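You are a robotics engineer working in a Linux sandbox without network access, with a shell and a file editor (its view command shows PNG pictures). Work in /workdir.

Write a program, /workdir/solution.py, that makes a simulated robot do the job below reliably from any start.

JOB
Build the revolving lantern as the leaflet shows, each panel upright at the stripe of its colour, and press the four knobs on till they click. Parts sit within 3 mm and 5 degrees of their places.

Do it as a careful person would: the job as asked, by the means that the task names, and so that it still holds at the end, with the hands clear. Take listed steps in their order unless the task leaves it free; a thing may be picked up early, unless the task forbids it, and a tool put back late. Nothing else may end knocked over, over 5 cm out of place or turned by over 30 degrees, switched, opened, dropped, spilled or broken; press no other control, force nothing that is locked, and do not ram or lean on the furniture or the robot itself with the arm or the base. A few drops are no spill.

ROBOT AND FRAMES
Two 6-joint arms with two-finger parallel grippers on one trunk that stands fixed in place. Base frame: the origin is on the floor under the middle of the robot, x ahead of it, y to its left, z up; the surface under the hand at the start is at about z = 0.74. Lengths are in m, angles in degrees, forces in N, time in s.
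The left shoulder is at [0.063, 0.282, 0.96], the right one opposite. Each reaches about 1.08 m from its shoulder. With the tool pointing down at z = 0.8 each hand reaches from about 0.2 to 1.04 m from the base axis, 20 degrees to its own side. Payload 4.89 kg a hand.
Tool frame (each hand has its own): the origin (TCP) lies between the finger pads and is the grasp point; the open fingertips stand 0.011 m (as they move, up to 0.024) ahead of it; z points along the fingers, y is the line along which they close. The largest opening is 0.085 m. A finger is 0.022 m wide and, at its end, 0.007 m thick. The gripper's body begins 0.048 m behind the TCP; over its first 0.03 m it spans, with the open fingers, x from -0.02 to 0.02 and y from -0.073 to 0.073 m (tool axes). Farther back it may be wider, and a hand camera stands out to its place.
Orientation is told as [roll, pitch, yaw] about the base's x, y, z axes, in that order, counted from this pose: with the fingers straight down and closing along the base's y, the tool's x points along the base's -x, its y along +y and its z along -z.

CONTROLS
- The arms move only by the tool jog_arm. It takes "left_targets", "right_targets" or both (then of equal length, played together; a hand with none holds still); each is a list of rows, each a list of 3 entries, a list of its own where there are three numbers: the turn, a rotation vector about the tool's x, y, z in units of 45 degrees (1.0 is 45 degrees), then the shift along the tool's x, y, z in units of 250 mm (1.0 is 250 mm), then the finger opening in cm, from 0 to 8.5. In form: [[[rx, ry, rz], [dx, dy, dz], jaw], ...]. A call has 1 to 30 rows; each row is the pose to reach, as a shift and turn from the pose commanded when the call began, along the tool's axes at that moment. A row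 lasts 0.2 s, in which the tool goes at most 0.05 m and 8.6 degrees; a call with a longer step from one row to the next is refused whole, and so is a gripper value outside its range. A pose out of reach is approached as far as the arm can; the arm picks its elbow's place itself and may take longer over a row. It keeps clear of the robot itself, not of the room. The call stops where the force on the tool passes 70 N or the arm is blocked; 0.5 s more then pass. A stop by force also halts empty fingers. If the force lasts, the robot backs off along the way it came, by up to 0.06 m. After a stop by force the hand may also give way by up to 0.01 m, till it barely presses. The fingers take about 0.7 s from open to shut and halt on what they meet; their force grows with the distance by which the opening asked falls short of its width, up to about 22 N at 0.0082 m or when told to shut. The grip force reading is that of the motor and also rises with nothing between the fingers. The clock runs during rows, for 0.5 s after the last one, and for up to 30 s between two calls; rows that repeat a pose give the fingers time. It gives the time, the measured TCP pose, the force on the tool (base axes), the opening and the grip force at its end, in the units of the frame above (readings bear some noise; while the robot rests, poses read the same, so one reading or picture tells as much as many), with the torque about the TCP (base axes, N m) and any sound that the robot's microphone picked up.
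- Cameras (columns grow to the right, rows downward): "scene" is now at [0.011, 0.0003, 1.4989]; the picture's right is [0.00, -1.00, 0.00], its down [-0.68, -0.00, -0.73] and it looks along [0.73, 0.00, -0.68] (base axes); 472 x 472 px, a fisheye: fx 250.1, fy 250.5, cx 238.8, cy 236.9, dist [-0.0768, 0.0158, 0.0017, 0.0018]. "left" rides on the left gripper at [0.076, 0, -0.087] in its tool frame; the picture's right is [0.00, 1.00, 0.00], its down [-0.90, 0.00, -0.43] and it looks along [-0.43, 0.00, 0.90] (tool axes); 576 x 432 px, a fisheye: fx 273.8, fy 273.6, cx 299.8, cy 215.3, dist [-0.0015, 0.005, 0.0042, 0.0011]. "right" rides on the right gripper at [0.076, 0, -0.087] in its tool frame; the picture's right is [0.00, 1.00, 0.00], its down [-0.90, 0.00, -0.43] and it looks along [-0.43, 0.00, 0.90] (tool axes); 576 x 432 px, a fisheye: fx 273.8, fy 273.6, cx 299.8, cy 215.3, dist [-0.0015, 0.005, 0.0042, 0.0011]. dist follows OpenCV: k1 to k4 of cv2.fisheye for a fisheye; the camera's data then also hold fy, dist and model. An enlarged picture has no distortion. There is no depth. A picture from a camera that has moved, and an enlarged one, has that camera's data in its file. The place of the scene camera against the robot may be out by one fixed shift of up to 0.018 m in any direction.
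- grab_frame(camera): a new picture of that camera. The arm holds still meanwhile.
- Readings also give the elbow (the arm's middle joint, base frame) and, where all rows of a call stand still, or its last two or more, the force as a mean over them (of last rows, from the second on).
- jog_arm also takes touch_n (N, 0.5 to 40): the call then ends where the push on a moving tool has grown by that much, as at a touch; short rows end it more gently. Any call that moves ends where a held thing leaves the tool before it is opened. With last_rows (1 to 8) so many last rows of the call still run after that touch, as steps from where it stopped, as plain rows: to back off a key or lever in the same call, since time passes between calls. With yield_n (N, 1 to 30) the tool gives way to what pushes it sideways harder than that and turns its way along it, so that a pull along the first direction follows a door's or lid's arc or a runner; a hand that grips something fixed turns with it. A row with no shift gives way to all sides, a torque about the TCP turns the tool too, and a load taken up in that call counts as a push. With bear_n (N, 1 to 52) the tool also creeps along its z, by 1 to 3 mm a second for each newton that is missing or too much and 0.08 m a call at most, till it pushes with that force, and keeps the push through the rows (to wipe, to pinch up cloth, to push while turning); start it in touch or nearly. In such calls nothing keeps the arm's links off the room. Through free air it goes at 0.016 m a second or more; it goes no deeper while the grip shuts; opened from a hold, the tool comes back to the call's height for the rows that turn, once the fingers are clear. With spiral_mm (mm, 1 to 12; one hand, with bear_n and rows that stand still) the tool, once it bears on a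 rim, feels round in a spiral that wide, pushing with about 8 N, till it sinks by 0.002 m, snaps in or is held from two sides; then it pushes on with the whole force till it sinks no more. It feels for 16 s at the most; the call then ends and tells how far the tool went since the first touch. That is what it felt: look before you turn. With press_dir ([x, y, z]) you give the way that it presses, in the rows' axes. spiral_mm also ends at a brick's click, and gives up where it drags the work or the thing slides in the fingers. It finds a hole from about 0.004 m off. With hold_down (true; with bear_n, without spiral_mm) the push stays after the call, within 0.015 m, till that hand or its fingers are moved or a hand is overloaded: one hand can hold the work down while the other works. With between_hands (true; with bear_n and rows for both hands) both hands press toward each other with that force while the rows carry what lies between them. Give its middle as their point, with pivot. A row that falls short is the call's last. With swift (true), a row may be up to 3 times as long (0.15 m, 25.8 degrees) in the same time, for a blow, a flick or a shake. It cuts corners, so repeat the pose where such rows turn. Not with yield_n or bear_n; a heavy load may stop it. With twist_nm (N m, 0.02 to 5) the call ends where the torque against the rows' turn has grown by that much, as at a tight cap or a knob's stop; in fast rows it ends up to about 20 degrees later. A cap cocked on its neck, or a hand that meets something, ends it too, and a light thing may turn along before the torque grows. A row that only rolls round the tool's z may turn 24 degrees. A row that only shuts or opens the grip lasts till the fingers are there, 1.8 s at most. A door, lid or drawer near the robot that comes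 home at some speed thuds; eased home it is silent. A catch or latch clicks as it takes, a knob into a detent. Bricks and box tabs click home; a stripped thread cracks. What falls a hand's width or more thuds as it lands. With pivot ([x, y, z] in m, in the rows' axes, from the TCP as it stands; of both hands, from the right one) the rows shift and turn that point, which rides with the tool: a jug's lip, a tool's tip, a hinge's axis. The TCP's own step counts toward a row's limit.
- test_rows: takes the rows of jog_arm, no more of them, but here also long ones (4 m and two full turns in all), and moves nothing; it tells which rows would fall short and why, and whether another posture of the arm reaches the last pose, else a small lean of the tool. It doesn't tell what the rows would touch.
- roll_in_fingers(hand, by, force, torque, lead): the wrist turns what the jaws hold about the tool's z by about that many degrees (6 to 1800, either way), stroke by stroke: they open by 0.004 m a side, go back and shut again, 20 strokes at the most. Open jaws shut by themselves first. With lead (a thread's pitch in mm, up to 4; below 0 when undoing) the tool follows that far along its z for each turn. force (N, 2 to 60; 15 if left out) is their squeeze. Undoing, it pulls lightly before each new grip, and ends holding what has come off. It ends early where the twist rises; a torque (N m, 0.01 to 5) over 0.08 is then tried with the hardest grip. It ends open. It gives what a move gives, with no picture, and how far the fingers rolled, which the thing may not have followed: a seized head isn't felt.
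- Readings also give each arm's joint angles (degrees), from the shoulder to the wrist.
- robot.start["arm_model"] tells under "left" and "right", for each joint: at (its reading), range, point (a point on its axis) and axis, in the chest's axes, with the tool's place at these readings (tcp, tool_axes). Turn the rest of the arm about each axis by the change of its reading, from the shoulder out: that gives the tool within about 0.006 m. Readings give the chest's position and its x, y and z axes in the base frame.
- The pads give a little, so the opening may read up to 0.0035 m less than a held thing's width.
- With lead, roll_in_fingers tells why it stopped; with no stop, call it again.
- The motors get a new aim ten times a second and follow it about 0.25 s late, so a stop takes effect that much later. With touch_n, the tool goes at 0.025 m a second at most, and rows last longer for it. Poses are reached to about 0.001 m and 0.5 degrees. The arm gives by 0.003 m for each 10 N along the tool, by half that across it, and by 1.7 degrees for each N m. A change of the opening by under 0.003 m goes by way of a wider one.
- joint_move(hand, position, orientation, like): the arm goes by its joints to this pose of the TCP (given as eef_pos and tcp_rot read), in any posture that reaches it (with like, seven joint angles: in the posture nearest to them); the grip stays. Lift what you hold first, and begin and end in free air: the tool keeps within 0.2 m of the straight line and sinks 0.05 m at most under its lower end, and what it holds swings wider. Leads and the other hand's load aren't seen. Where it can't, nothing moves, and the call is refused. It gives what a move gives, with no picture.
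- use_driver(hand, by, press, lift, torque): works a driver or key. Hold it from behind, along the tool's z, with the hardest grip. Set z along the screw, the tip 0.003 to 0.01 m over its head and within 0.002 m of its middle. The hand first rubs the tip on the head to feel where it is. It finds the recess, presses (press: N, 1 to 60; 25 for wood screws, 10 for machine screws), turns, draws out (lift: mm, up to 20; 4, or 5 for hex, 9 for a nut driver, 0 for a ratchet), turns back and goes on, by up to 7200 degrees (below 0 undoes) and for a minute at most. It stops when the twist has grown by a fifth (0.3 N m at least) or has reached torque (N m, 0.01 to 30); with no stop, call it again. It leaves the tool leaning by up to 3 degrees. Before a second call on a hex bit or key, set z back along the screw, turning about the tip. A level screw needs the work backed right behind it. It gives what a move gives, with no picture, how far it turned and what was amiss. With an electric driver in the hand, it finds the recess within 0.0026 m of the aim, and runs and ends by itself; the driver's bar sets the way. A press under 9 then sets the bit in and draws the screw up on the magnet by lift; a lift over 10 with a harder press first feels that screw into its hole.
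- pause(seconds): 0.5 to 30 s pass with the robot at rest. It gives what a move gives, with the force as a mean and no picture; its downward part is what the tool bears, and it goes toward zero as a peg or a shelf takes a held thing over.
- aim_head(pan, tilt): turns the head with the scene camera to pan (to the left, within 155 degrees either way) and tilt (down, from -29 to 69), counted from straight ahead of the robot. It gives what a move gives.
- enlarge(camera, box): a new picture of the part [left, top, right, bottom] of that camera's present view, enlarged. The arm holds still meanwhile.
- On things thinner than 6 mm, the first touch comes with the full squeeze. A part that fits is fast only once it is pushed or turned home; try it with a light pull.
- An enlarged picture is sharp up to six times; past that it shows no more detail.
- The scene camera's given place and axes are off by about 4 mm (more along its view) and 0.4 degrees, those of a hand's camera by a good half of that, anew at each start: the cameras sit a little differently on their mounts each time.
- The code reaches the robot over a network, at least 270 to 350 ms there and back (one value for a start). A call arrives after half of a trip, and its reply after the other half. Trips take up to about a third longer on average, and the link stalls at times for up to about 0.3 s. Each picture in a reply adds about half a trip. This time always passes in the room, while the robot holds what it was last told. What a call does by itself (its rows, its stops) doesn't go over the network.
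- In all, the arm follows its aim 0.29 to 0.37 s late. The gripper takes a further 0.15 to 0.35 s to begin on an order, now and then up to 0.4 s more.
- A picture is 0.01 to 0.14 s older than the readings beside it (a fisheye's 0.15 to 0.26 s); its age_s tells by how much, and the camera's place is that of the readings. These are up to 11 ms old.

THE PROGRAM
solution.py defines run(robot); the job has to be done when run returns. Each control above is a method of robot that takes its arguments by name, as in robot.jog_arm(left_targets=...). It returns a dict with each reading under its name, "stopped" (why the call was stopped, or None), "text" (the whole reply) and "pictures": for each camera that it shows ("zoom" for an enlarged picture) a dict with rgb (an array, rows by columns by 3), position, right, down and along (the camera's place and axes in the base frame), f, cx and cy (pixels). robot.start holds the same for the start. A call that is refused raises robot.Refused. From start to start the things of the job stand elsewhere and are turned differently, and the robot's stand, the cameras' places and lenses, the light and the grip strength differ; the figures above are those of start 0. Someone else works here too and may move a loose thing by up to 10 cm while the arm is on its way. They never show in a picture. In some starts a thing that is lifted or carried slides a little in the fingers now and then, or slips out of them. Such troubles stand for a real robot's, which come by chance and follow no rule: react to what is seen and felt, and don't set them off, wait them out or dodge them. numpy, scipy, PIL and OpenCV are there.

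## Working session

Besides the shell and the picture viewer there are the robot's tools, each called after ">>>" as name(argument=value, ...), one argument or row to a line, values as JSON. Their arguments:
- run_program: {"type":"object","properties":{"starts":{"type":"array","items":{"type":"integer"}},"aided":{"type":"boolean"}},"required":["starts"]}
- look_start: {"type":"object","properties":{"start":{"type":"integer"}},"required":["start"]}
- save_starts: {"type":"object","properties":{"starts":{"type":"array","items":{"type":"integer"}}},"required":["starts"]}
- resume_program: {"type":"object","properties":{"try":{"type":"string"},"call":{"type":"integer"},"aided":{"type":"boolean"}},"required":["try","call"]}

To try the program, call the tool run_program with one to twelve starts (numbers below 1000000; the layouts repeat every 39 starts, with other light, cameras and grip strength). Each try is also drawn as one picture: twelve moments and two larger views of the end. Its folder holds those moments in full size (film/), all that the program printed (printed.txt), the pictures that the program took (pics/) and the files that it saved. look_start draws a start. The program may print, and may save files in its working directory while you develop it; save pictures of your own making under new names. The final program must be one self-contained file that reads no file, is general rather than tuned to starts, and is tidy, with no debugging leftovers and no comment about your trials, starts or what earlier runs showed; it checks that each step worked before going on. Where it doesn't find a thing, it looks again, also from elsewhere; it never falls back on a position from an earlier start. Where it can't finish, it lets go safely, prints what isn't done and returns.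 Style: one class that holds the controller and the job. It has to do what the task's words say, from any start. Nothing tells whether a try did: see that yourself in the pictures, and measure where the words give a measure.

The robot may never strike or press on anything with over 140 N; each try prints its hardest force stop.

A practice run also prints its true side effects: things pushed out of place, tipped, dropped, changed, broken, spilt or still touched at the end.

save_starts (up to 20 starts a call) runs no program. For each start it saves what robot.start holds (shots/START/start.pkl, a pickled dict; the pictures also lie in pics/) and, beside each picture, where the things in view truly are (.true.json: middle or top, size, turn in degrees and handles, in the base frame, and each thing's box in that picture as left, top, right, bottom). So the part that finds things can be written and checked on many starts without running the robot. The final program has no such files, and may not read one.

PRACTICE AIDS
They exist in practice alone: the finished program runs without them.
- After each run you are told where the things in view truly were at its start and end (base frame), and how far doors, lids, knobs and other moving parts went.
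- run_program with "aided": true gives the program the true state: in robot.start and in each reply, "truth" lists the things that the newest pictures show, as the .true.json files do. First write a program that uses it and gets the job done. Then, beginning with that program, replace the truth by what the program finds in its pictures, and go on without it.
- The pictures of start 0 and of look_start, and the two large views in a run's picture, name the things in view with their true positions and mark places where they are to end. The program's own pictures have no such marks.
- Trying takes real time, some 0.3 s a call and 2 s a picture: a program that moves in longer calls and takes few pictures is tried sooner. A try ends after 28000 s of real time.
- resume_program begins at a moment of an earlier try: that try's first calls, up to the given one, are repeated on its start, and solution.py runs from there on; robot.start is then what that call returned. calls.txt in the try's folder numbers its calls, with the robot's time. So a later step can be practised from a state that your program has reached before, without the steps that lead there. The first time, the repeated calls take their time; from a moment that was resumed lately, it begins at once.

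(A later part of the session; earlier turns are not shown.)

View /workdir/v.jpg

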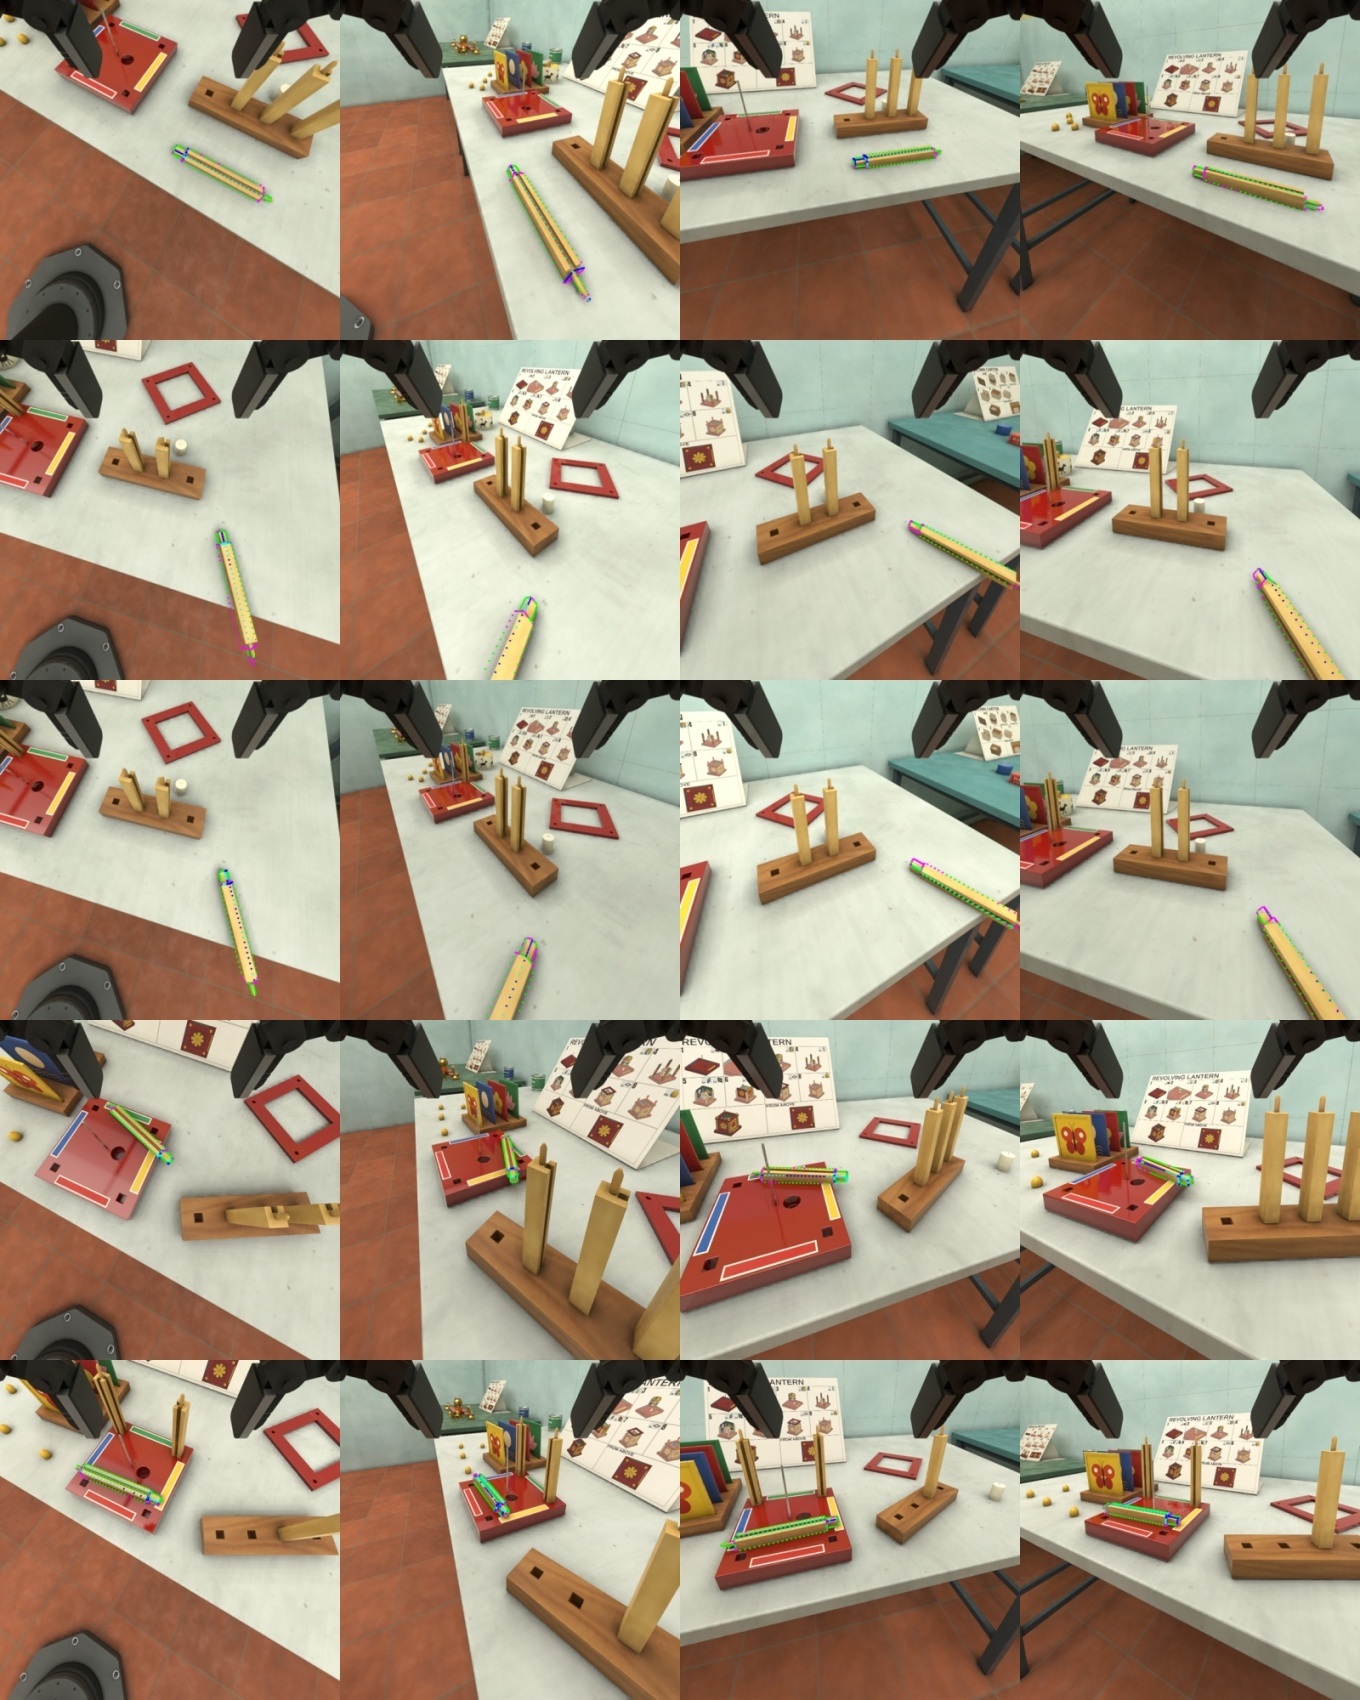

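```bash
cd /workdir && wc -l src/*.py && cat mk.py && cat src/a_geom.py src/b_shapes.py
```

```text
  240 src/a_geom.py
  177 src/b_shapes.py
  341 src/c_vision.py
  140 src/d_parts.py
  979 src/e_builder.py
 1877 total
# usage: mk.py            -> final solution.py
#        mk.py exp.py [state.pkl] -> dev build
import sys,glob,base64,zlib
src=''.join(open(f).read() for f in sorted(glob.glob('src/*.py')))
if len(sys.argv)>1:
    r=None
    if len(sys.argv)>2: r=(int(sys.argv[2][-8:-4]),base64.b64encode(zlib.compress(open(sys.argv[2],'rb').read())).decode())
    src+=open('dev.py').read()+f'RESUME = {r!r}\n'+open(sys.argv[1]).read()
    if r: print('resume at call',r[0])
compile(src,'solution.py','exec'); open('solution.py','w').write(src); print(len(src.split('\n')),'lines')
"""Builds the revolving lantern with a two-armed robot.

The hand cameras are first calibrated on the lantern's floor. Then each part is found by its
colour, measured by fitting its edges, picked up, measured again in the hand, put in by touch and
checked in its place. Lengths are in metres and angles in degrees; the tables of shapes are in
millimetres. A pose is a 4 x 4 matrix.
"""
from contextlib import suppress
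from itertools import permutations, product
from types import SimpleNamespace as Record

import cv2
import numpy as np
from scipy.optimize import least_squares
from scipy.sparse.csgraph import dijkstra
from scipy.spatial.distance import cdist
from scipy.spatial.transform import Rotation

MM = 0.001
Z = np.array([0.0, 0.0, 1.0])
HANDS = ("left", "right")
OTHER = {"left": "right", "right": "left"}
SIDE = {"left": 1, "right": -1}


# ---------------------------------------------------------------------------------------- poses

def pose_at(position=(0, 0, 0), yaw=0.0, pitch=0.0, roll=0.0):
    pose = np.eye(4)
    pose[:3, :3] = Rotation.from_euler("xyz", [roll, pitch, yaw], degrees=True).as_matrix()
    pose[:3, 3] = position
    return pose


def tool_at(position, yaw=0.0, pitch=0.0, roll=0.0):
    """The tool's pose for angles as the robot tells them: all zero is fingers down."""
    return pose_at(position, yaw, pitch, roll) @ np.diag([-1.0, 1.0, -1.0, 1.0])


def tool_angles(pose):
    """Yaw, pitch and roll of a tool's pose."""
    return Rotation.from_matrix(pose[:3, :3] * [-1, 1, -1]).as_euler("xyz", degrees=True)[::-1]


def nudge(step):
    """The pose for a shift and a rotation vector in radians; also for a stack of them."""
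    step = np.asarray(step, float)
    pose = np.zeros(step.shape[:-1] + (4, 4))
    pose[..., :3, :3] = Rotation.from_rotvec(step[..., 3:]).as_matrix()
    pose[..., :3, 3] = step[..., :3]
    pose[..., 3, 3] = 1
    return pose


def shifted(pose, shift):
    moved = pose.copy()
    moved[:3, 3] += shift
    return moved


def backed(pose, length):
    """A tool's pose, drawn back along its fingers."""
    return shifted(pose, -length * pose[:3, 2])


def between(first, second, share):
    turn = Rotation.from_matrix(first[:3, :3].T @ second[:3, :3]).as_rotvec()
    return shifted(first @ nudge([0, 0, 0, *share * turn]), share * (second - first)[:3, 3])


def inverse(pose):
    return np.linalg.inv(pose)


def carry(pose, points):
    """Points of a frame, told in the frame in which its pose is given."""
    return np.asarray(points) @ pose[:3, :3].T + pose[:3, 3]


def unit(vectors):
    return vectors / np.maximum(np.linalg.norm(vectors, axis=-1, keepdims=True), 1e-12)


def wrap(angle, period=360.0):
    return (angle + period / 2) % period - period / 2


def yaw_of(pose):
    return np.degrees(np.arctan2(pose[1, 0], pose[0, 0]))


def lean_of(pose):
    return np.degrees(np.arccos(np.clip(pose[2, 2], -1, 1)))


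def turn_between(first, second):
    return np.degrees(Rotation.from_matrix(first[:3, :3].T @ second[:3, :3]).magnitude())


def gap_between(first, second):
    return np.linalg.norm(first[:3, 3] - second[:3, 3])


# --------------------------------------------------------------------------------------- solids
# A solid is a box, or a cylinder along its z, given by its pose and its half sizes.

def block(x, y, z, is_round=False):
    """A solid from its three ranges in millimetres; a single number n stands for (-n, n)."""
    low, high = np.array([(-r, r) if np.isscalar(r) else r for r in (x, y, z)], float).T * MM
    return Record(pose=pose_at((low + high) / 2), half=abs(high - low) / 2, is_round=is_round)


def rod(radius, z):
    return block(radius, radius, z, is_round=True)


def placed(pose, solids):
    return [Record(pose=pose @ s.pose, half=s.half, is_round=s.is_round) for s in solids]


def skeleton(solids, spacing=0.008):
    """Points along the edges of solids."""
    points = [np.zeros((0, 3))]
    for solid in solids:
        ticks = [np.linspace(-h, h, int(2 * h / spacing) + 2) for h in solid.half]
        if solid.is_round:
            angles = np.linspace(0, 2 * np.pi, 4 + int(4 * solid.half[0] / spacing), False)
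            own = [(solid.half[0] * np.cos(a), solid.half[0] * np.sin(a), z)
                   for k, a in enumerate(angles)
                   for z in (ticks[2][[0, -1]] if k % 3 else ticks[2])]
        else:
            ends = [t[[0, -1]] for t in ticks]
            own = [p for k in range(3) for p in product(*ends[:k], ticks[k], *ends[k + 1:])]
        points.append(carry(solid.pose, own))
    return np.concatenate(points)


def distance(points, solids):
    """For each point the distance to the nearest solid; below zero inside one."""
    nearest = np.full(len(points), np.inf)
    for solid in solids:
        local = (points - solid.pose[:3, 3]) @ solid.pose[:3, :3]
        out = abs(local) - solid.half
        if solid.is_round:
            out[:, 0] = np.hypot(local[:, 0], local[:, 1]) - solid.half[0]
            out[:, 1] = -np.inf
        outside = np.sqrt((np.maximum(out, 0) ** 2).sum(1))
        nearest = np.minimum(nearest, outside + np.minimum(out.max(1), 0))
    return nearest


def clearance(points, solids, enough=0.06):
    """The least distance between points and solids, counted up to what is enough."""
    sizes = np.linalg.norm([solid.half for solid in solids], axis=1)
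    bounds = cdist([solid.pose[:3, 3] for solid in solids], points) - sizes[:, None]
    for k in np.argsort(bounds.min(1)):
        near = bounds[k] < enough
        if not near.any():
            break
        enough = min(enough, distance(points[near], solids[k:k + 1]).min())
    return enough


def hidden(points, eye, solids, margin=0.0):
    """Which points lie behind a solid, grown by the margin, as seen from the eye."""
    behind = np.zeros(len(points), bool)
    for solid in solids:
        start = (eye - solid.pose[:3, 3]) @ solid.pose[:3, :3]
        ray = (points - eye) @ solid.pose[:3, :3] + 1e-12
        half = solid.half + margin
        near, far = (-half - start) / ray, (half - start) / ray
        enter, leave = np.minimum(near, far).max(1), np.maximum(near, far).min(1)
        if solid.is_round:
            square = (ray[:, :2] ** 2).sum(1)
            middle = -(ray[:, :2] @ start[:2]) / square
            chord = middle ** 2 - (start[:2] @ start[:2] - half[0] ** 2) / square
            chord = np.sqrt(np.maximum(chord, 0))
            enter, leave = np.maximum(enter, middle - chord), np.minimum(leave, middle + chord)
        behind |= (enter < leave) & (enter < 1) & (enter > 0)
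    return behind


# ---------------------------------------------------------------------------------------- robot

UPPER_ARM, FOREARM, WRIST_OFFSET, WRIST_LINK, TOOL_LENGTH = 0.425, 0.392, 0.134, 0.1, 0.242
WIDE_OPEN = 0.085
GRIPPER_CORNERS = np.array([(100, 0, -97), (-55, 0, -100), (0, 86, -70), (0, -86, -70)]) * MM
CAMERA_MOUNT = np.array([[0, -0.9028, -0.43, 0.076], [1, 0, 0, 0],
                         [0, -0.43, 0.9028, -0.087], [0, 0, 0, 1]])


def fingertip(opening):
    """How far the fingertips stand ahead of the TCP."""
    swing = (opening / 2 - 0.0055) / 0.0573
    return 0.0243 - 0.0573 * (1 - np.sqrt(1 - swing ** 2))


def gripper_solids(opening):
    """The gripper in the tool's frame: first the fingers' ends, last the camera and its mount."""
    half, tip = opening / 2 / MM, fingertip(opening) / MM
    finger = [(11, 0, 8, tip - 38, tip), (10, 8, 15, tip - 42, tip - 6),
              (14, 1, 33, tip - 58, tip - 38), (18, 1, 45 - half / 4, tip - 72, tip - 52)]
    solids = [block(x, (side * (half + inner), side * (half + outer)), (back, front))
              for x, inner, outer, back, front in finger for side in (1, -1)]
    return solids + [block(20, 65 + half / 4, (-95, -47)), rod(39, (-290, -93)),
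                     block((62, 100), 16, (-116, -78)), block((35, 70), 6, (-125, -98)),
                     block((-55, -28), 17, (-121, -78))]


def arm_posture(shoulder, side, pose):
    """How an arm with its elbow up holds the tool at a pose; None if it cannot do so with ease.

    Gives the arm's heading, the wrist's turn, the reach that is left and the line of the links.
    """
    wrist = pose[:3, 3] - TOOL_LENGTH * pose[:3, 2]
    out = (wrist - shoulder)[:2]
    if np.hypot(*out) < 0.28:
        return None
    heading = np.arctan2(out[1], out[0]) + side * np.arcsin(WRIST_OFFSET / np.hypot(*out))
    ahead = np.array([np.cos(heading), np.sin(heading), 0])
    across = np.array([ahead[1], -ahead[0], 0])
    link = np.cross(across, pose[:3, 2])
    if np.linalg.norm(link) < 0.57:
        return None
    link, inward = unit(link), side * across
    forearm_end = wrist - WRIST_LINK * link - WRIST_OFFSET * inward
    span = np.linalg.norm(forearm_end - shoulder)
    turn = np.degrees(np.arctan2(-pose[:3, 1] @ link, -pose[:3, 0] @ link))
    if not 0.28 < span < UPPER_ARM + FOREARM - 0.003 or abs(turn) > 170:
        return None
    line = (forearm_end - shoulder) / span
    along = (UPPER_ARM ** 2 - FOREARM ** 2 + span ** 2) / (2 * span)
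    elbow = shoulder + along * line + np.sqrt(UPPER_ARM ** 2 - along ** 2) * np.cross(across, line)
    if cdist(carry(pose, GRIPPER_CORNERS), np.linspace(elbow, forearm_end, 20)).min() < 0.085:
        return None
    links = [shoulder + WRIST_OFFSET * inward, elbow + WRIST_OFFSET * inward, elbow, forearm_end,
             forearm_end + WRIST_OFFSET * inward, wrist]
    return Record(heading=np.degrees(heading), turn=turn, reach_left=UPPER_ARM + FOREARM - span,
                  links=np.concatenate([np.linspace(a, b, 6) for a, b in zip(links, links[1:])]))


# ---------------------------------------------------------------------------------------- edges
# An edge point is a row: place, direction, the normals of its two faces, and its sort.

CREASE, SMOOTH, MARK, WHITE_LINE = range(4)


def line(start, end, first, second, sort=CREASE):
    start, end = np.array(start, float) * MM, np.array(end, float) * MM
    count = int(np.clip(np.linalg.norm(end - start) / 0.002, 3, 20))
    return [np.r_[start + (end - start) * t, unit(end - start), first, second, sort]
            for t in (np.arange(count) + 0.75) / (count + 0.5)]


def rectangle(x, y):
    """Its corners, anticlockwise; a single number n stands for the range (-n, n)."""
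    (x0, x1), (y0, y1) = [(-r, r) if np.isscalar(r) else r for r in (x, y)]
    return [(x0, y0), (x1, y0), (x1, y1), (x0, y1)]


def quarter_turned(corners, quarters):
    return [tuple(carry(pose_at(yaw=90 * quarters), (x, y, 0))[:2]) for x, y in corners]


def sides(corners):
    return list(zip(corners, corners[1:] + corners[:1]))


def prism(corners, bottom, top):
    """The edges of an upright prism; its body lies to the left of the way round its corners."""
    walls = [unit(np.array([b[1] - a[1], a[0] - b[0], 0.0])) for a, b in sides(corners)]
    rows = []
    for k, (a, b) in enumerate(sides(corners)):
        rows += line((*a, bottom), (*a, top), walls[k - 1], walls[k])
        rows += line((*a, top), (*b, top), walls[k], Z)
        rows += line((*a, bottom), (*b, bottom), walls[k], -Z)
    return rows


def marking(corners, height, sort=MARK):
    """An outline on a level face; a white line has its white to the left of the way round."""
    return [row for a, b in sides(corners) for row in line((*a, height), (*b, height), Z, Z, sort)]


def ring(radius, height, middle=(0, 0), below=(0, 1), above=(0, 1), sort=MARK):
    """A level circle; the normals of its faces are given as (outward, upward)."""
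    rows = []
    for angle in np.linspace(0, 2 * np.pi, int(np.clip(4 * radius, 12, 72)), False):
        out = np.array([np.cos(angle), np.sin(angle), 0])
        rows.append(np.r_[(radius * out + (*middle, height)) * MM, np.cross(Z, out),
                          below[0] * out + below[1] * Z, above[0] * out + above[1] * Z, sort])
    return rows


def slopes(profile):
    """The normals, as (outward, upward), along a profile of (radius, height) from the bottom."""
    return [unit(np.array([b[1] - a[1], a[0] - b[0]], float)) for a, b in zip(profile, profile[1:])]


def rims(profile):
    normals = slopes(profile)
    return [row for corner, below, above in zip(profile[1:], normals, normals[1:])
            for row in ring(*corner, (0, 0), below, above,
                            SMOOTH if below @ above > 0.6 else CREASE)]


def flanks(profile, eye):
    """The straight pieces of a turned body's outline, as seen from the eye."""
    rows = []
    for (a, b), (out, up) in zip(zip(profile, profile[1:]), slopes(profile)):
        cosine = (a[0] * MM * out - up * (eye[2] - a[1] * MM)) / (out * np.hypot(*eye[:2]) + 1e-9)
        for side in (1, -1) if abs(cosine) < 1 else ():
            angle = np.arctan2(eye[1], eye[0]) + side * np.arccos(cosine)
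            ray = np.array([np.cos(angle), np.sin(angle), 0])
            normal, toward = out * ray + up * Z, 0.05 * unit(eye)
            rows += line(a[0] * ray + a[1] * Z, b[0] * ray + b[1] * Z,
                         normal + toward, normal - toward, SMOOTH)
    return rows


# --------------------------------------------------------------------------------------- shapes
# Each shape stands on its z = 0. Probes are places (x, y, z) with the colour that shows there.

FLOOR_TOP, CORNER, TENON, POST_TOP, PIN_TOP = 30, 65, 20, 151, 170
CANDLE_HOLE = (0, -23)
STRIPES = ("green", "blue", "red", "yellow")
CORNERS = rectangle(CORNER, CORNER)
POST_SLOTS = (-78, -26, 26, 78)
PANEL_SLOTS = (-63, -21, 21, 63)


def shape(solids, edges=(), profiles=(), probes=(), period=None):
    """A turned shape has no period; another looks the same after a turn by its period."""
    edges = list(edges) + [row for profile in profiles for row in rims(profile)]
    points = skeleton(solids)
    return Record(solids=solids, edges=np.array(edges), profiles=profiles, probes=probes,
                  colours={probe[3] for probe in probes}, period=period, skeleton=points,
                  middle=points.mean(0) * Z)


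def probes(colour, height, places):
    return [(x, y, height, colour) for x, y in places]


def around(radius, count=8):
    angles = np.linspace(0, 2 * np.pi, count, False)
    return [(radius * np.cos(angle), radius * np.sin(angle)) for angle in angles]


def floor_shape():
    edges = prism(rectangle(90, 90), 0, FLOOR_TOP) + ring(13.3, FLOOR_TOP, CANDLE_HOLE)
    marks = probes("red", FLOOR_TOP, rectangle(45, 45) + rectangle(80, 80))
    for k, colour in enumerate(STRIPES):
        socket = rectangle(*[(CORNER - 6.7, CORNER + 6.7)] * 2)
        edges += marking(quarter_turned(socket, k), FLOOR_TOP)
        edges += marking(quarter_turned(rectangle((72, 87), 50), k), FLOOR_TOP, WHITE_LINE)
        edges += marking(quarter_turned(rectangle((74, 85), 48)[::-1], k), FLOOR_TOP, WHITE_LINE)
        marks += probes(colour, FLOOR_TOP, quarter_turned(product([79.5], (-42, -20, 20, 42)), k))
    return shape([block(90, 90, (0, FLOOR_TOP)), rod(1.6, (FLOOR_TOP, 137))], edges,
                 probes=marks, period=360)


def post_shape():
    """The grooves face +x and +y."""
    section = [(-9, -9), (9, -9), (9, -2.8), (3, -2.8), (3, 2.8), (9, 2.8), (9, 9), (2.8, 9),
               (2.8, 3), (-2.8, 3), (-2.8, 9), (-9, 9)]
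    pin = [(2.7, POST_TOP), (2.7, PIN_TOP - 3.5), (1.2, PIN_TOP), (0, PIN_TOP)]
    return shape([block(9, 9, (TENON, POST_TOP)), block(6, 6, (0, TENON)),
                  rod(2.7, (POST_TOP, PIN_TOP))],
                 prism(section, TENON, POST_TOP) + prism(rectangle(5.8, 5.8), 0, TENON),
                 [pin], period=360)


def frame_shape():
    edges = prism(rectangle(79, 79), 0, 9) + prism(rectangle(51, 51)[::-1], 0, 9)
    edges += [row for corner in CORNERS for row in ring(3.8, 9, corner)]
    bars = [block((51, 79), 79, (0, 9)), block((-79, -51), 79, (0, 9)),
            block(51, (51, 79), (0, 9)), block(51, (-79, -51), (0, 9))]
    marks, on_bar = [], [(56, 0), (74, 0), (65, 35), (65, -35), (74, 74)]
    for k in range(4):
        marks += probes("red", 9, quarter_turned(on_bar, k))
        marks += probes("table", 0, quarter_turned([(35, 35), (92, 45), (92, -45)], k))
    return shape(bars, edges, probes=marks, period=90)


def holder_shape(x, y, height, marks):
    """A wooden block with bare table round it."""
    marks = marks + probes("wood", height, rectangle(x - 5, y - 5) + [(0, y - 5), (0, 5 - y)])
    marks += probes("table", 0, rectangle(x + 14, y + 14))
    return shape([block(x, y, (0, height))], prism(rectangle(x, y), 0, height),
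                 probes=marks, period=180)


KNOB_PROFILE = [(0, 0), (9.2, 0), (9.5, 3), (9.5, 10), (7.4, 16), (3.4, 20), (0, 24)]
SHAPES = {
    "floor": floor_shape(),
    "post": post_shape(),
    "frame": frame_shape(),
    "panel": shape([block(2, 61, (0, 130))], prism(rectangle(2, 61), 0, 130), period=180),
    "candle": shape([rod(12, (0, 37))], profiles=[[(0, 0), (12, 0), (12, 37), (0, 37)]],
                    probes=probes("wax", 20, around(5, 4)) + probes("wax", 37, around(7, 6))
                    + probes("bare", 19, around(28))),
    "wick": shape([rod(12, (0, 37))], profiles=[[(0.6, z), (0.6, z + 1)] for z in range(38, 42)]),
    "drum": shape([rod(41.5, (0, 70)), rod(7, (70, 89))],
                  profiles=[[(0, 0), (41.5, 0), (41.5, 70), (0, 70)], [(7, 72), (7, 89), (0, 89)]],
                  probes=probes("yellow", 68, around(18, 7) + around(30, 11))
                  + probes("other", 68, around(50))),
    "knob": shape([rod(9.4, (0, 12)), rod(5, (12, 21))], profiles=[KNOB_PROFILE],
                  probes=probes("yellow", 10, around(4, 4)) + probes("table", 0, around(27))),
    "post block": holder_shape(30, 105, 30, probes(
        "wood", 30, product((-22, 22), (-52, 0, 52))) + probes(
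        "table", 0, product((-44, 44), (-52, 0, 52)))),
    "rack": holder_shape(85, 75, 26, probes(
        "paint", 134, product(PANEL_SLOTS, (-50, 0, 50))) + probes(
        "wood", 26, product((-42, 42), (-69, 69)))),
}
```

```bash
cd /workdir && cat src/c_vision.py
```

```text
# --------------------------------------------------------------------------------------- vision
# A shot is an undistorted picture with its camera's pose, and the solids that may hide things.

def project(shot, points):
    local = (points - shot.pose[:3, 3]) @ shot.pose[:3, :3]
    return shot.centre + shot.focal * local[..., :2] / np.maximum(local[..., 2:], 0.01)


def sample(image, pixels):
    """An image's values at an array of (column, row); zero outside it."""
    flat = pixels.reshape(len(pixels), -1, 2).astype(np.float32)
    values = cv2.remap(image, flat, None, cv2.INTER_LINEAR)
    return values.reshape(pixels.shape[:-1] + image.shape[2:])


def in_view(shot, pixels, border=5):
    return ((pixels > border) & (pixels < np.array(shot.size) - border)).all(-1)


def colour_maps(image, table):
    """How well each pixel shows each colour, given the colour in which the table appears."""
    balanced = cv2.GaussianBlur(image, (0, 0), 0.7) / np.float32(table)
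    hue, saturation, value = cv2.split(cv2.cvtColor(balanced, cv2.COLOR_RGB2HSV))

    def ramp(values, low, high):
        return np.clip((values - low) / (high - low), 0, 1)

    def tint(middle, width, least):
        return (ramp(abs(wrap(hue - middle)), width + 4, width - 2) * ramp(value, 0.08, 0.16)
                * ramp(saturation, least - 0.1, least + 0.05))

    maps = {"red": tint(358, 14, 0.3), "wood": tint(26, 8, 0.45), "yellow": tint(46, 8, 0.5),
            "green": tint(135, 30, 0.35), "blue": tint(220, 20, 0.35),
            "table": ramp(saturation, 0.22, 0.12) * ramp(value, 0.4, 0.6)}
    maps["paint"] = np.max([maps[colour] for colour in STRIPES], axis=0)
    maps["tan"] = tint(38, 8, 0.4)
    maps["other"] = 1 - maps["yellow"]
    nearby = cv2.blur(balanced * maps["table"][..., None], (45, 45))
    contrast = balanced * cv2.blur(maps["table"], (45, 45))[..., None] / (nearby + 1e-4)
    warm = ramp(contrast[..., 0] - contrast[..., 2], 0.03, 0.07)
    maps["wax"] = (np.maximum(warm, ramp(contrast.mean(2), 1.05, 1.11))
                   * ramp(saturation, 0.33, 0.25) * ramp(value, 0.5, 0.65))
    maps["bare"] = maps["table"] * (1 - maps["wax"])
    return maps


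def search_table(form, shots, height, solids, count):
    """The best few places among solids on the table for a shape's colours, as (score, pose)."""
    if not form.probes:
        return []
    cell = 0.003
    xs, ys = np.arange(0.45, 1.25, cell), np.arange(-0.85, 0.85, cell)
    grid = np.stack(np.meshgrid(xs, ys, [height], indexing="ij"), -1)[:, :, 0]
    layers = {}
    for z, colour in {probe[2:] for probe in form.probes}:
        total, views = np.zeros(grid.shape[:2], np.float32), 0.3
        for shot in shots:
            pixels = project(shot, grid + z * MM * Z)
            seen = sample(uncovered(shot, shot.hands + solids, height + z * MM), pixels)
            total, views = total + seen * sample(shot.colours[colour], pixels), views + seen
        layers[z, colour] = np.pad(total / np.maximum(views - 0.3, 0.5), 50)
    colours = [probe[3] for probe in form.probes]
    best, best_yaw = np.zeros(grid.shape[:2]), np.zeros(grid.shape[:2])
    for yaw in np.arange(0, form.period or 1, 4):
        sums = dict.fromkeys(colours, 0)
        for x, y, z, colour in form.probes:
            offset = carry(pose_at(yaw=yaw), (x, y, 0))[:2] * MM
            row, column = 50 + np.rint(offset / cell).astype(int)
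            sums[colour] += layers[z, colour][row:row + len(xs), column:column + len(ys)]
        score = np.prod([sums[c] / colours.count(c) for c in sums], axis=0) ** (1 / len(sums))
        best_yaw[score > best] = yaw
        best = np.maximum(best, score)
    best = cv2.GaussianBlur(best, (0, 0), 0.8)
    found = []
    for _ in range(count):
        peak = np.unravel_index(best.argmax(), best.shape)
        found.append((best[peak], pose_at(grid[peak], wrap(best_yaw[peak], form.period or 360))))
        best[np.linalg.norm(grid - grid[peak], axis=-1) < form.skeleton[:, :2].max() + 0.008] = 0
    return found


def search_space(form, shots, signs, start, height, solids, count):
    """The best few poses, of any lean, for a shape that has fallen from a pose among solids.

    Each shot has a map of signs: above zero where it shows the shape, below where it cannot be.
    """
    random = np.random.default_rng(0)
    points = 0.93 * random.permutation(form.skeleton - form.middle)[:48]
    top = np.clip(carry(start, form.middle)[2] - height, 0.12, 0.22)
    spots = random.uniform((-0.2, -0.2, 0), (0.2, 0.2, top), (30000, 3)) + (*start[:2, 3], height)
    poses = nudge(np.c_[spots, random.normal(0, (0.8, 0.8, 0.3), spots.shape)])[:, None]
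    poses = poses @ pose_at(yaw=yaw_of(start))
    ways = [cv2.distanceTransform(np.uint8(sign < 0.2), cv2.DIST_L2, 3) for sign in signs]
    for size in np.geomspace(0.04, 0.001, 28):
        placings = points @ poses[..., :3, :3].swapaxes(-1, -2) + poses[..., None, :3, 3]
        scores = 0
        for shot, sign, way in zip(shots, signs, ways):
            near = np.exp(-way / np.float32(3 * size * shot.focal))
            merit = 0.6 * near + (1 - near) * np.minimum(sign, 0)
            scores += sample(merit, project(shot, placings)).mean(-1) / len(shots)
        sunk = -distance(placings.reshape(-1, 3), solids).reshape(placings.shape[:-1])
        scores -= 20 * np.maximum(height - placings[..., 2].min(-1), 0)
        scores -= 60 * np.maximum(sunk, 0).mean(-1)
        scores -= 0.3 * np.maximum(1.2 - (poses[..., :3, :3] * start[:3, :3]).sum((-1, -2)), 0)
        order = np.argsort(-scores.max(1))[:100]
        best = poses[order, scores[order].argmax(1)]
        steps = random.normal(0, 0.6 * size, (len(best), 24, 6)) / np.repeat([1, points.max()], 3)
        steps[:, 0] = 0
        poses = best[:, None] @ nudge(steps.reshape(-1, 6)).reshape(len(best), -1, 4, 4)
    found = []
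    for pose in best @ pose_at(-form.middle):
        if all(gap_between(pose, other) > 0.012 for other in found):
            found.append(pose)
    return found[:count]


def colour_share(form, pose, shots, colour):
    """How much of a shape's outline shows a colour, where the shots should see it."""
    points, shown = carry(pose, form.middle + 0.93 * (form.skeleton - form.middle)), []
    for shot in shots:
        pixels = project(shot, points)
        seen = in_view(shot, pixels) & ~hidden(points, shot.pose[:3, 3], shot.blockers, 0.001)
        shown += list(sample(shot.colours[colour], pixels)[seen])
    return sum(shown) / (len(shown) + 10)


def turn_to_grooves(pose, shots):
    """A post's pose, turned by quarters till its grooves lie where the shots show dark lines."""
    lines = np.array(list(product([9.1], (0, -6, 6), range(30, 145, 4)))) * MM
    turned, signs = [pose @ pose_at(yaw=yaw) for yaw in range(0, 360, 90)], np.zeros(4)
    for (k, side), shot in product(enumerate(turned), shots):
        points, eye = carry(side, lines), shot.pose[:3, 3]
        pixels = project(shot, points)
        seen = in_view(shot, pixels) & ~hidden(points, eye, shot.blockers, 0.001)
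        seen = (seen & (unit(eye - points) @ side[:3, 0] > 0.35)).reshape(3, -1).all(0)
        middle, *edges = sample(shot.image, pixels).sum(1).reshape(3, -1)[:, seen]
        signs[k] += np.sum(0.7 - np.minimum(middle / (np.mean(edges, axis=0) + 1), 1))
    return turned[np.argmax(signs + np.roll(signs, -1))]


def visible_edges(form, pose, shot):
    """The edge points of a shape that a shot should show, with whether each is a bold edge."""
    eye = carry(inverse(pose), shot.pose[:3, 3])
    rows = np.array([*form.edges, *(row for p in form.profiles for row in flanks(p, eye))])
    points, first, second, sort = rows[:, :3], rows[:, 6:9], rows[:, 9:12], rows[:, 12]
    toward = unit(eye - points)
    facing = ((first * toward).sum(1) > 0).astype(int) + ((second * toward).sum(1) > 0)
    keep = (facing == 1) | ((facing == 2) & (sort != SMOOTH))
    keep &= ~hidden(points + 0.0004 * (first + second), eye, form.solids)
    keep &= in_view(shot, project(shot, carry(pose, points)))
    keep &= abs((rows[:, 3:6] * toward).sum(1)) < 0.985
    keep[keep] = ~hidden(carry(pose, points[keep]), shot.pose[:3, 3], shot.blockers, 0.0005)
    return rows[keep], ((facing == 1) | (sort >= MARK))[keep]


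def edge_pixels(shot, pose, rows):
    """Where edge points fall in a shot, and the edges' normals there."""
    pixels = project(shot, carry(pose, rows[:, :3]))
    along = unit(project(shot, carry(pose, rows[:, :3] + 1e-4 * rows[:, 3:6])) - pixels)
    return pixels, np.stack([along[:, 1], -along[:, 0]], 1)


def edge_motion(shot, pose, rows, pivot):
    """How many pixels edge points move across their edges for each nudge about the pivot."""
    pixels, normals = edge_pixels(shot, pose, rows)
    moves = pivot @ nudge(1e-5 * np.eye(6)) @ inverse(pivot) @ pose
    return np.stack([((project(shot, carry(move, rows[:, :3])) - pixels) * normals).sum(1)
                     for move in moves], 1) / 1e-5


def find_edges(shot, pose, rows, reach):
    """For each edge point the way to the likeliest edge across it, in pixels, and its weight."""
    pixels, normals = edge_pixels(shot, pose, rows)
    steps = np.arange(-reach - 1, reach + 1.01, 0.5)
    places = pixels[:, None] + steps[:, None] * normals[:, None]
    by_column, by_row = sample(shot.slopes[0], places), sample(shot.slopes[1], places)
    across = by_column * normals[:, None, :1] + by_row * normals[:, None, 1:]
    along = by_row * normals[:, None, :1] - by_column * normals[:, None, 1:]
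    strength = np.linalg.norm(across, axis=2)
    white = rows[:, 12] == WHITE_LINE
    strength[white] = np.maximum(across[white].sum(2), 0)
    middle, before, after = strength[:, 1:-1], strength[:, :-2], strength[:, 2:]
    is_peak = (middle >= before) & (middle > after)
    is_peak &= middle > 2 * np.linalg.norm(along[:, 1:-1], axis=2)
    merit = is_peak * np.sqrt(middle) * np.exp(-0.5 * (steps[1:-1] / reach) ** 2)
    pick = np.arange(len(rows)), merit.argmax(1)
    middle, before, after = middle[pick], before[pick], after[pick]
    offset = steps[1:-1][pick[1]] + 0.25 * (before - after) / (before - 2 * middle + after - 1e-6)
    weight = is_peak[pick] * np.clip((middle - 1.2) / 3, 0, 1)
    return np.where(weight > 0, offset, 0), weight


def search_edges(form, pose, shots, spread, pivot):
    """Poses within twice the spread at which the shape's bold edges fall best on the pictures'."""
    views = []
    for shot in shots:
        rows, bold = visible_edges(form, pose, shot)
        if bold.sum() > 5:
            views.append((shot, rows[bold][::bold.sum() // 120 + 1]))
    if not views:
        return []
    motion = np.concatenate([edge_motion(shot, pose, rows, pivot) for shot, rows in views])
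    speed = np.sqrt((motion ** 2).mean(0)) * 1.4 + 1e-6
    step = 1.5
    while np.prod(2 * np.rint(2 * spread * speed / step) + 1) > 5000:
        step *= 1.3
    ticks = [np.arange(-n, n + 1) * step for n in np.rint(2 * spread * speed / step)]
    trials = np.array(list(product(*ticks))) / speed
    while True:
        moves = pivot @ nudge(trials) @ inverse(pivot) @ pose
        score = 0
        for shot, rows in views:
            normals = edge_pixels(shot, pose, rows)[1]
            doubled = np.stack([normals[:, 0] ** 2 - normals[:, 1] ** 2, 2 * normals.prod(1)], 1)
            points = rows[:, :3] @ moves[:, :3, :3].transpose(0, 2, 1) + moves[:, None, :3, 3]
            field = cv2.GaussianBlur(shot.field, (0, 0), 0.5 * step)
            score = score + (sample(field, project(shot, points)) * doubled).sum((1, 2))
        score = score * np.exp(-0.015 * ((trials / (spread + 1e-9)) ** 2).sum(1))
        chosen = []
        for k in np.argsort(-score)[:400]:
            if all(abs((trials[k] - trials[j]) * speed).max() > 1.5 * step for j in chosen):
                chosen.append(k)
                if len(chosen) == 6:
                    break
        if step < 2.5:
            return list(moves[chosen[:3]])
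        step /= 2
        ticks = [(-step, 0, step) if wide else (0,) for wide in 2 * spread * speed > step]
        trials = (trials[chosen, None] + np.array(list(product(*ticks))) / speed).reshape(-1, 6)


def refine_edges(form, pose, guess, shots, spread, pivot):
    """Pulls a shape's edges onto the pictures'; gives the pose and the share of edges that fit."""
    free = spread > 0
    for reach in (4, 3, 2, 2, 1.5):
        motions, offsets, weights, counted = [], [], [], []
        for shot in shots:
            rows, bold = visible_edges(form, pose, shot)
            if bold.sum() > 5:
                offset, weight = find_edges(shot, pose, rows, reach)
                motions.append(edge_motion(shot, pose, rows, pivot)[:, free])
                offsets.append(offset)
                weights.append(weight * np.where(bold, 1, 0.3 * (reach < 3)))
                counted.append(bold)
        if not motions:
            return Record(pose=pose, match=0.0)
        motion, offset, weight, bold = map(np.concatenate, (motions, offsets, weights, counted))
        moved = inverse(pivot) @ pose @ inverse(guess) @ pivot
        moved = np.r_[moved[:3, 3], Rotation.from_matrix(moved[:3, :3]).as_rotvec()][free]
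        step = np.zeros(6)
        for _ in range(5):
            trust = 0.5 * weight / (1 + ((offset - motion @ step[free]) / (0.35 * reach)) ** 2)
            step[free] = np.linalg.solve(
                motion.T @ (motion * trust[:, None]) + np.diag(spread[free] ** -2.0),
                motion.T @ (offset * trust) - moved / spread[free] ** 2)
        pose = pivot @ nudge(step) @ inverse(pivot) @ pose
    return Record(pose=pose, match=np.minimum(3 * weight[bold], 1).sum() / max(bold.sum(), 25))


def fit_shape(form, guess, shots, spread, pivot=None):
    """A shape's pose in the shots near a guess, and the share of its edges that were found.

    The spread is the guess's doubt along and about the axes of the pivot, in mm and degrees.
    """
    pivot = guess if pivot is None else pivot
    spread = np.r_[np.array(spread[:3]) * MM, np.radians(spread[3:])]
    starts = [guess] + search_edges(form, guess, shots, spread, pivot)
    return best_of(refine_edges(form, start, guess, shots, spread, pivot) for start in starts)


def best_of(fits):
    return max(fits, key=lambda fit: fit.match)


def make_shot(picture, tool, mount_error, hands):
    """A shot from an enlarged picture, with the images that the edge searches work on."""
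    given = pose_at(picture["position"])
    axes = np.array([picture["right"], picture["down"], picture["along"]]).T
    given[:3, :3] = Rotation.from_matrix(axes).as_matrix()
    image = np.asarray(picture["rgb"], np.float32)
    smooth = cv2.GaussianBlur(image, (0, 0), 0.9)
    slopes = [cv2.Scharr(smooth, -1, *order) / 32 for order in ((1, 0), (0, 1))]
    xx, yy, xy = [(slopes[a] * slopes[b]).sum(2) for a, b in ((0, 0), (1, 1), (0, 1))]
    return Record(pose=tool @ mount_error @ inverse(tool) @ given, tool=tool, focal=picture["f"],
                  centre=np.array([picture["cx"], picture["cy"]]), size=image.shape[1::-1],
                  image=image, slopes=slopes, hands=hands, blockers=hands,
                  field=np.dstack([xx - yy, 2 * xy]) / (xx + yy + 16)[..., None])


def uncovered(shot, solids, height):
    """A map of where a shot looks down to a height past the solids."""
    pixels = np.stack(np.meshgrid(*[np.arange(0, n, 4) + 1.5 for n in shot.size]), -1)
    rays = np.dstack([(pixels - shot.centre) / shot.focal, np.ones(pixels.shape[:2])])
    rays = rays @ shot.pose[:3, :3].T
    eye = shot.pose[:3, 3]
    ground = eye + rays * (height - eye[2]) / np.minimum(rays[..., 2:], -0.05)
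    free = ~hidden(ground.reshape(-1, 3), eye, solids, 0.002).reshape(pixels.shape[:2])
    return cv2.resize(free.astype(np.float32), shot.size)


def add_colours(shot, height):
    """Gives a shot of the table its colour maps, and a map of where no hand is in the way."""
    shot.open, image = uncovered(shot, shot.hands, height), shot.image
    pale = (shot.open > 0.5) & (image.min(2) > 0.72 * image.max(2)) & (image.max(2) > 70)
    shot.colours = colour_maps(image, np.median(image[pale], axis=0) if pale.any() else 200)


def solve_mounts(floor, views):
    """The floor's pose and each camera's error on its mount, from (hand, shot) views of the floor.

    Each view may be a little out of its given place; also gives by how much they mostly are.
    """
    marks = []
    for hand, shot in views:
        pose = fit_shape(SHAPES["floor"], floor, [shot], (4, 4, 4, 0.3, 0.3, 1.5)).pose
        rows = visible_edges(SHAPES["floor"], pose, shot)[0]
        rows = rows[rows[:, 12] == WHITE_LINE]
        pixels, normals = edge_pixels(shot, pose, rows)
        offset, weight = find_edges(shot, pose, rows, 1.5)
        marks.append((rows[:, :3], pixels + offset[:, None] * normals,
                      normals * ((weight > 0.5) & (abs(offset) < 0.8))[:, None]))
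    doubt = np.r_[0.01, 0.01, 0.0005, 0.01, ([0.003] * 3 + [0.004] * 3) * 2,
                  [0.0003] * 3 * len(views)]

    def unpack(scaled):
        values = scaled * doubt
        errors = CAMERA_MOUNT @ nudge(values[4:16].reshape(2, 6)) @ inverse(CAMERA_MOUNT)
        return (floor @ nudge([*values[:3], 0, 0, values[3]]), dict(zip(HANDS, errors)),
                values[16:].reshape(-1, 3))

    def misfits(scaled):
        pose, errors, shifts = unpack(scaled)
        parts = [scaled]
        for (hand, shot), (points, pixels, normals), shift in zip(views, marks, shifts):
            seen = shot.tool @ inverse(shot.tool @ errors[hand]) @ shifted(pose, shift)
            parts.append(((project(shot, carry(seen, points)) - pixels) * normals).sum(1))
        return np.concatenate(parts)

    pose, errors, shifts = unpack(least_squares(misfits, np.zeros(len(doubt))).x)
    return pose, errors, np.percentile(abs(shifts).max(1), 80)
```

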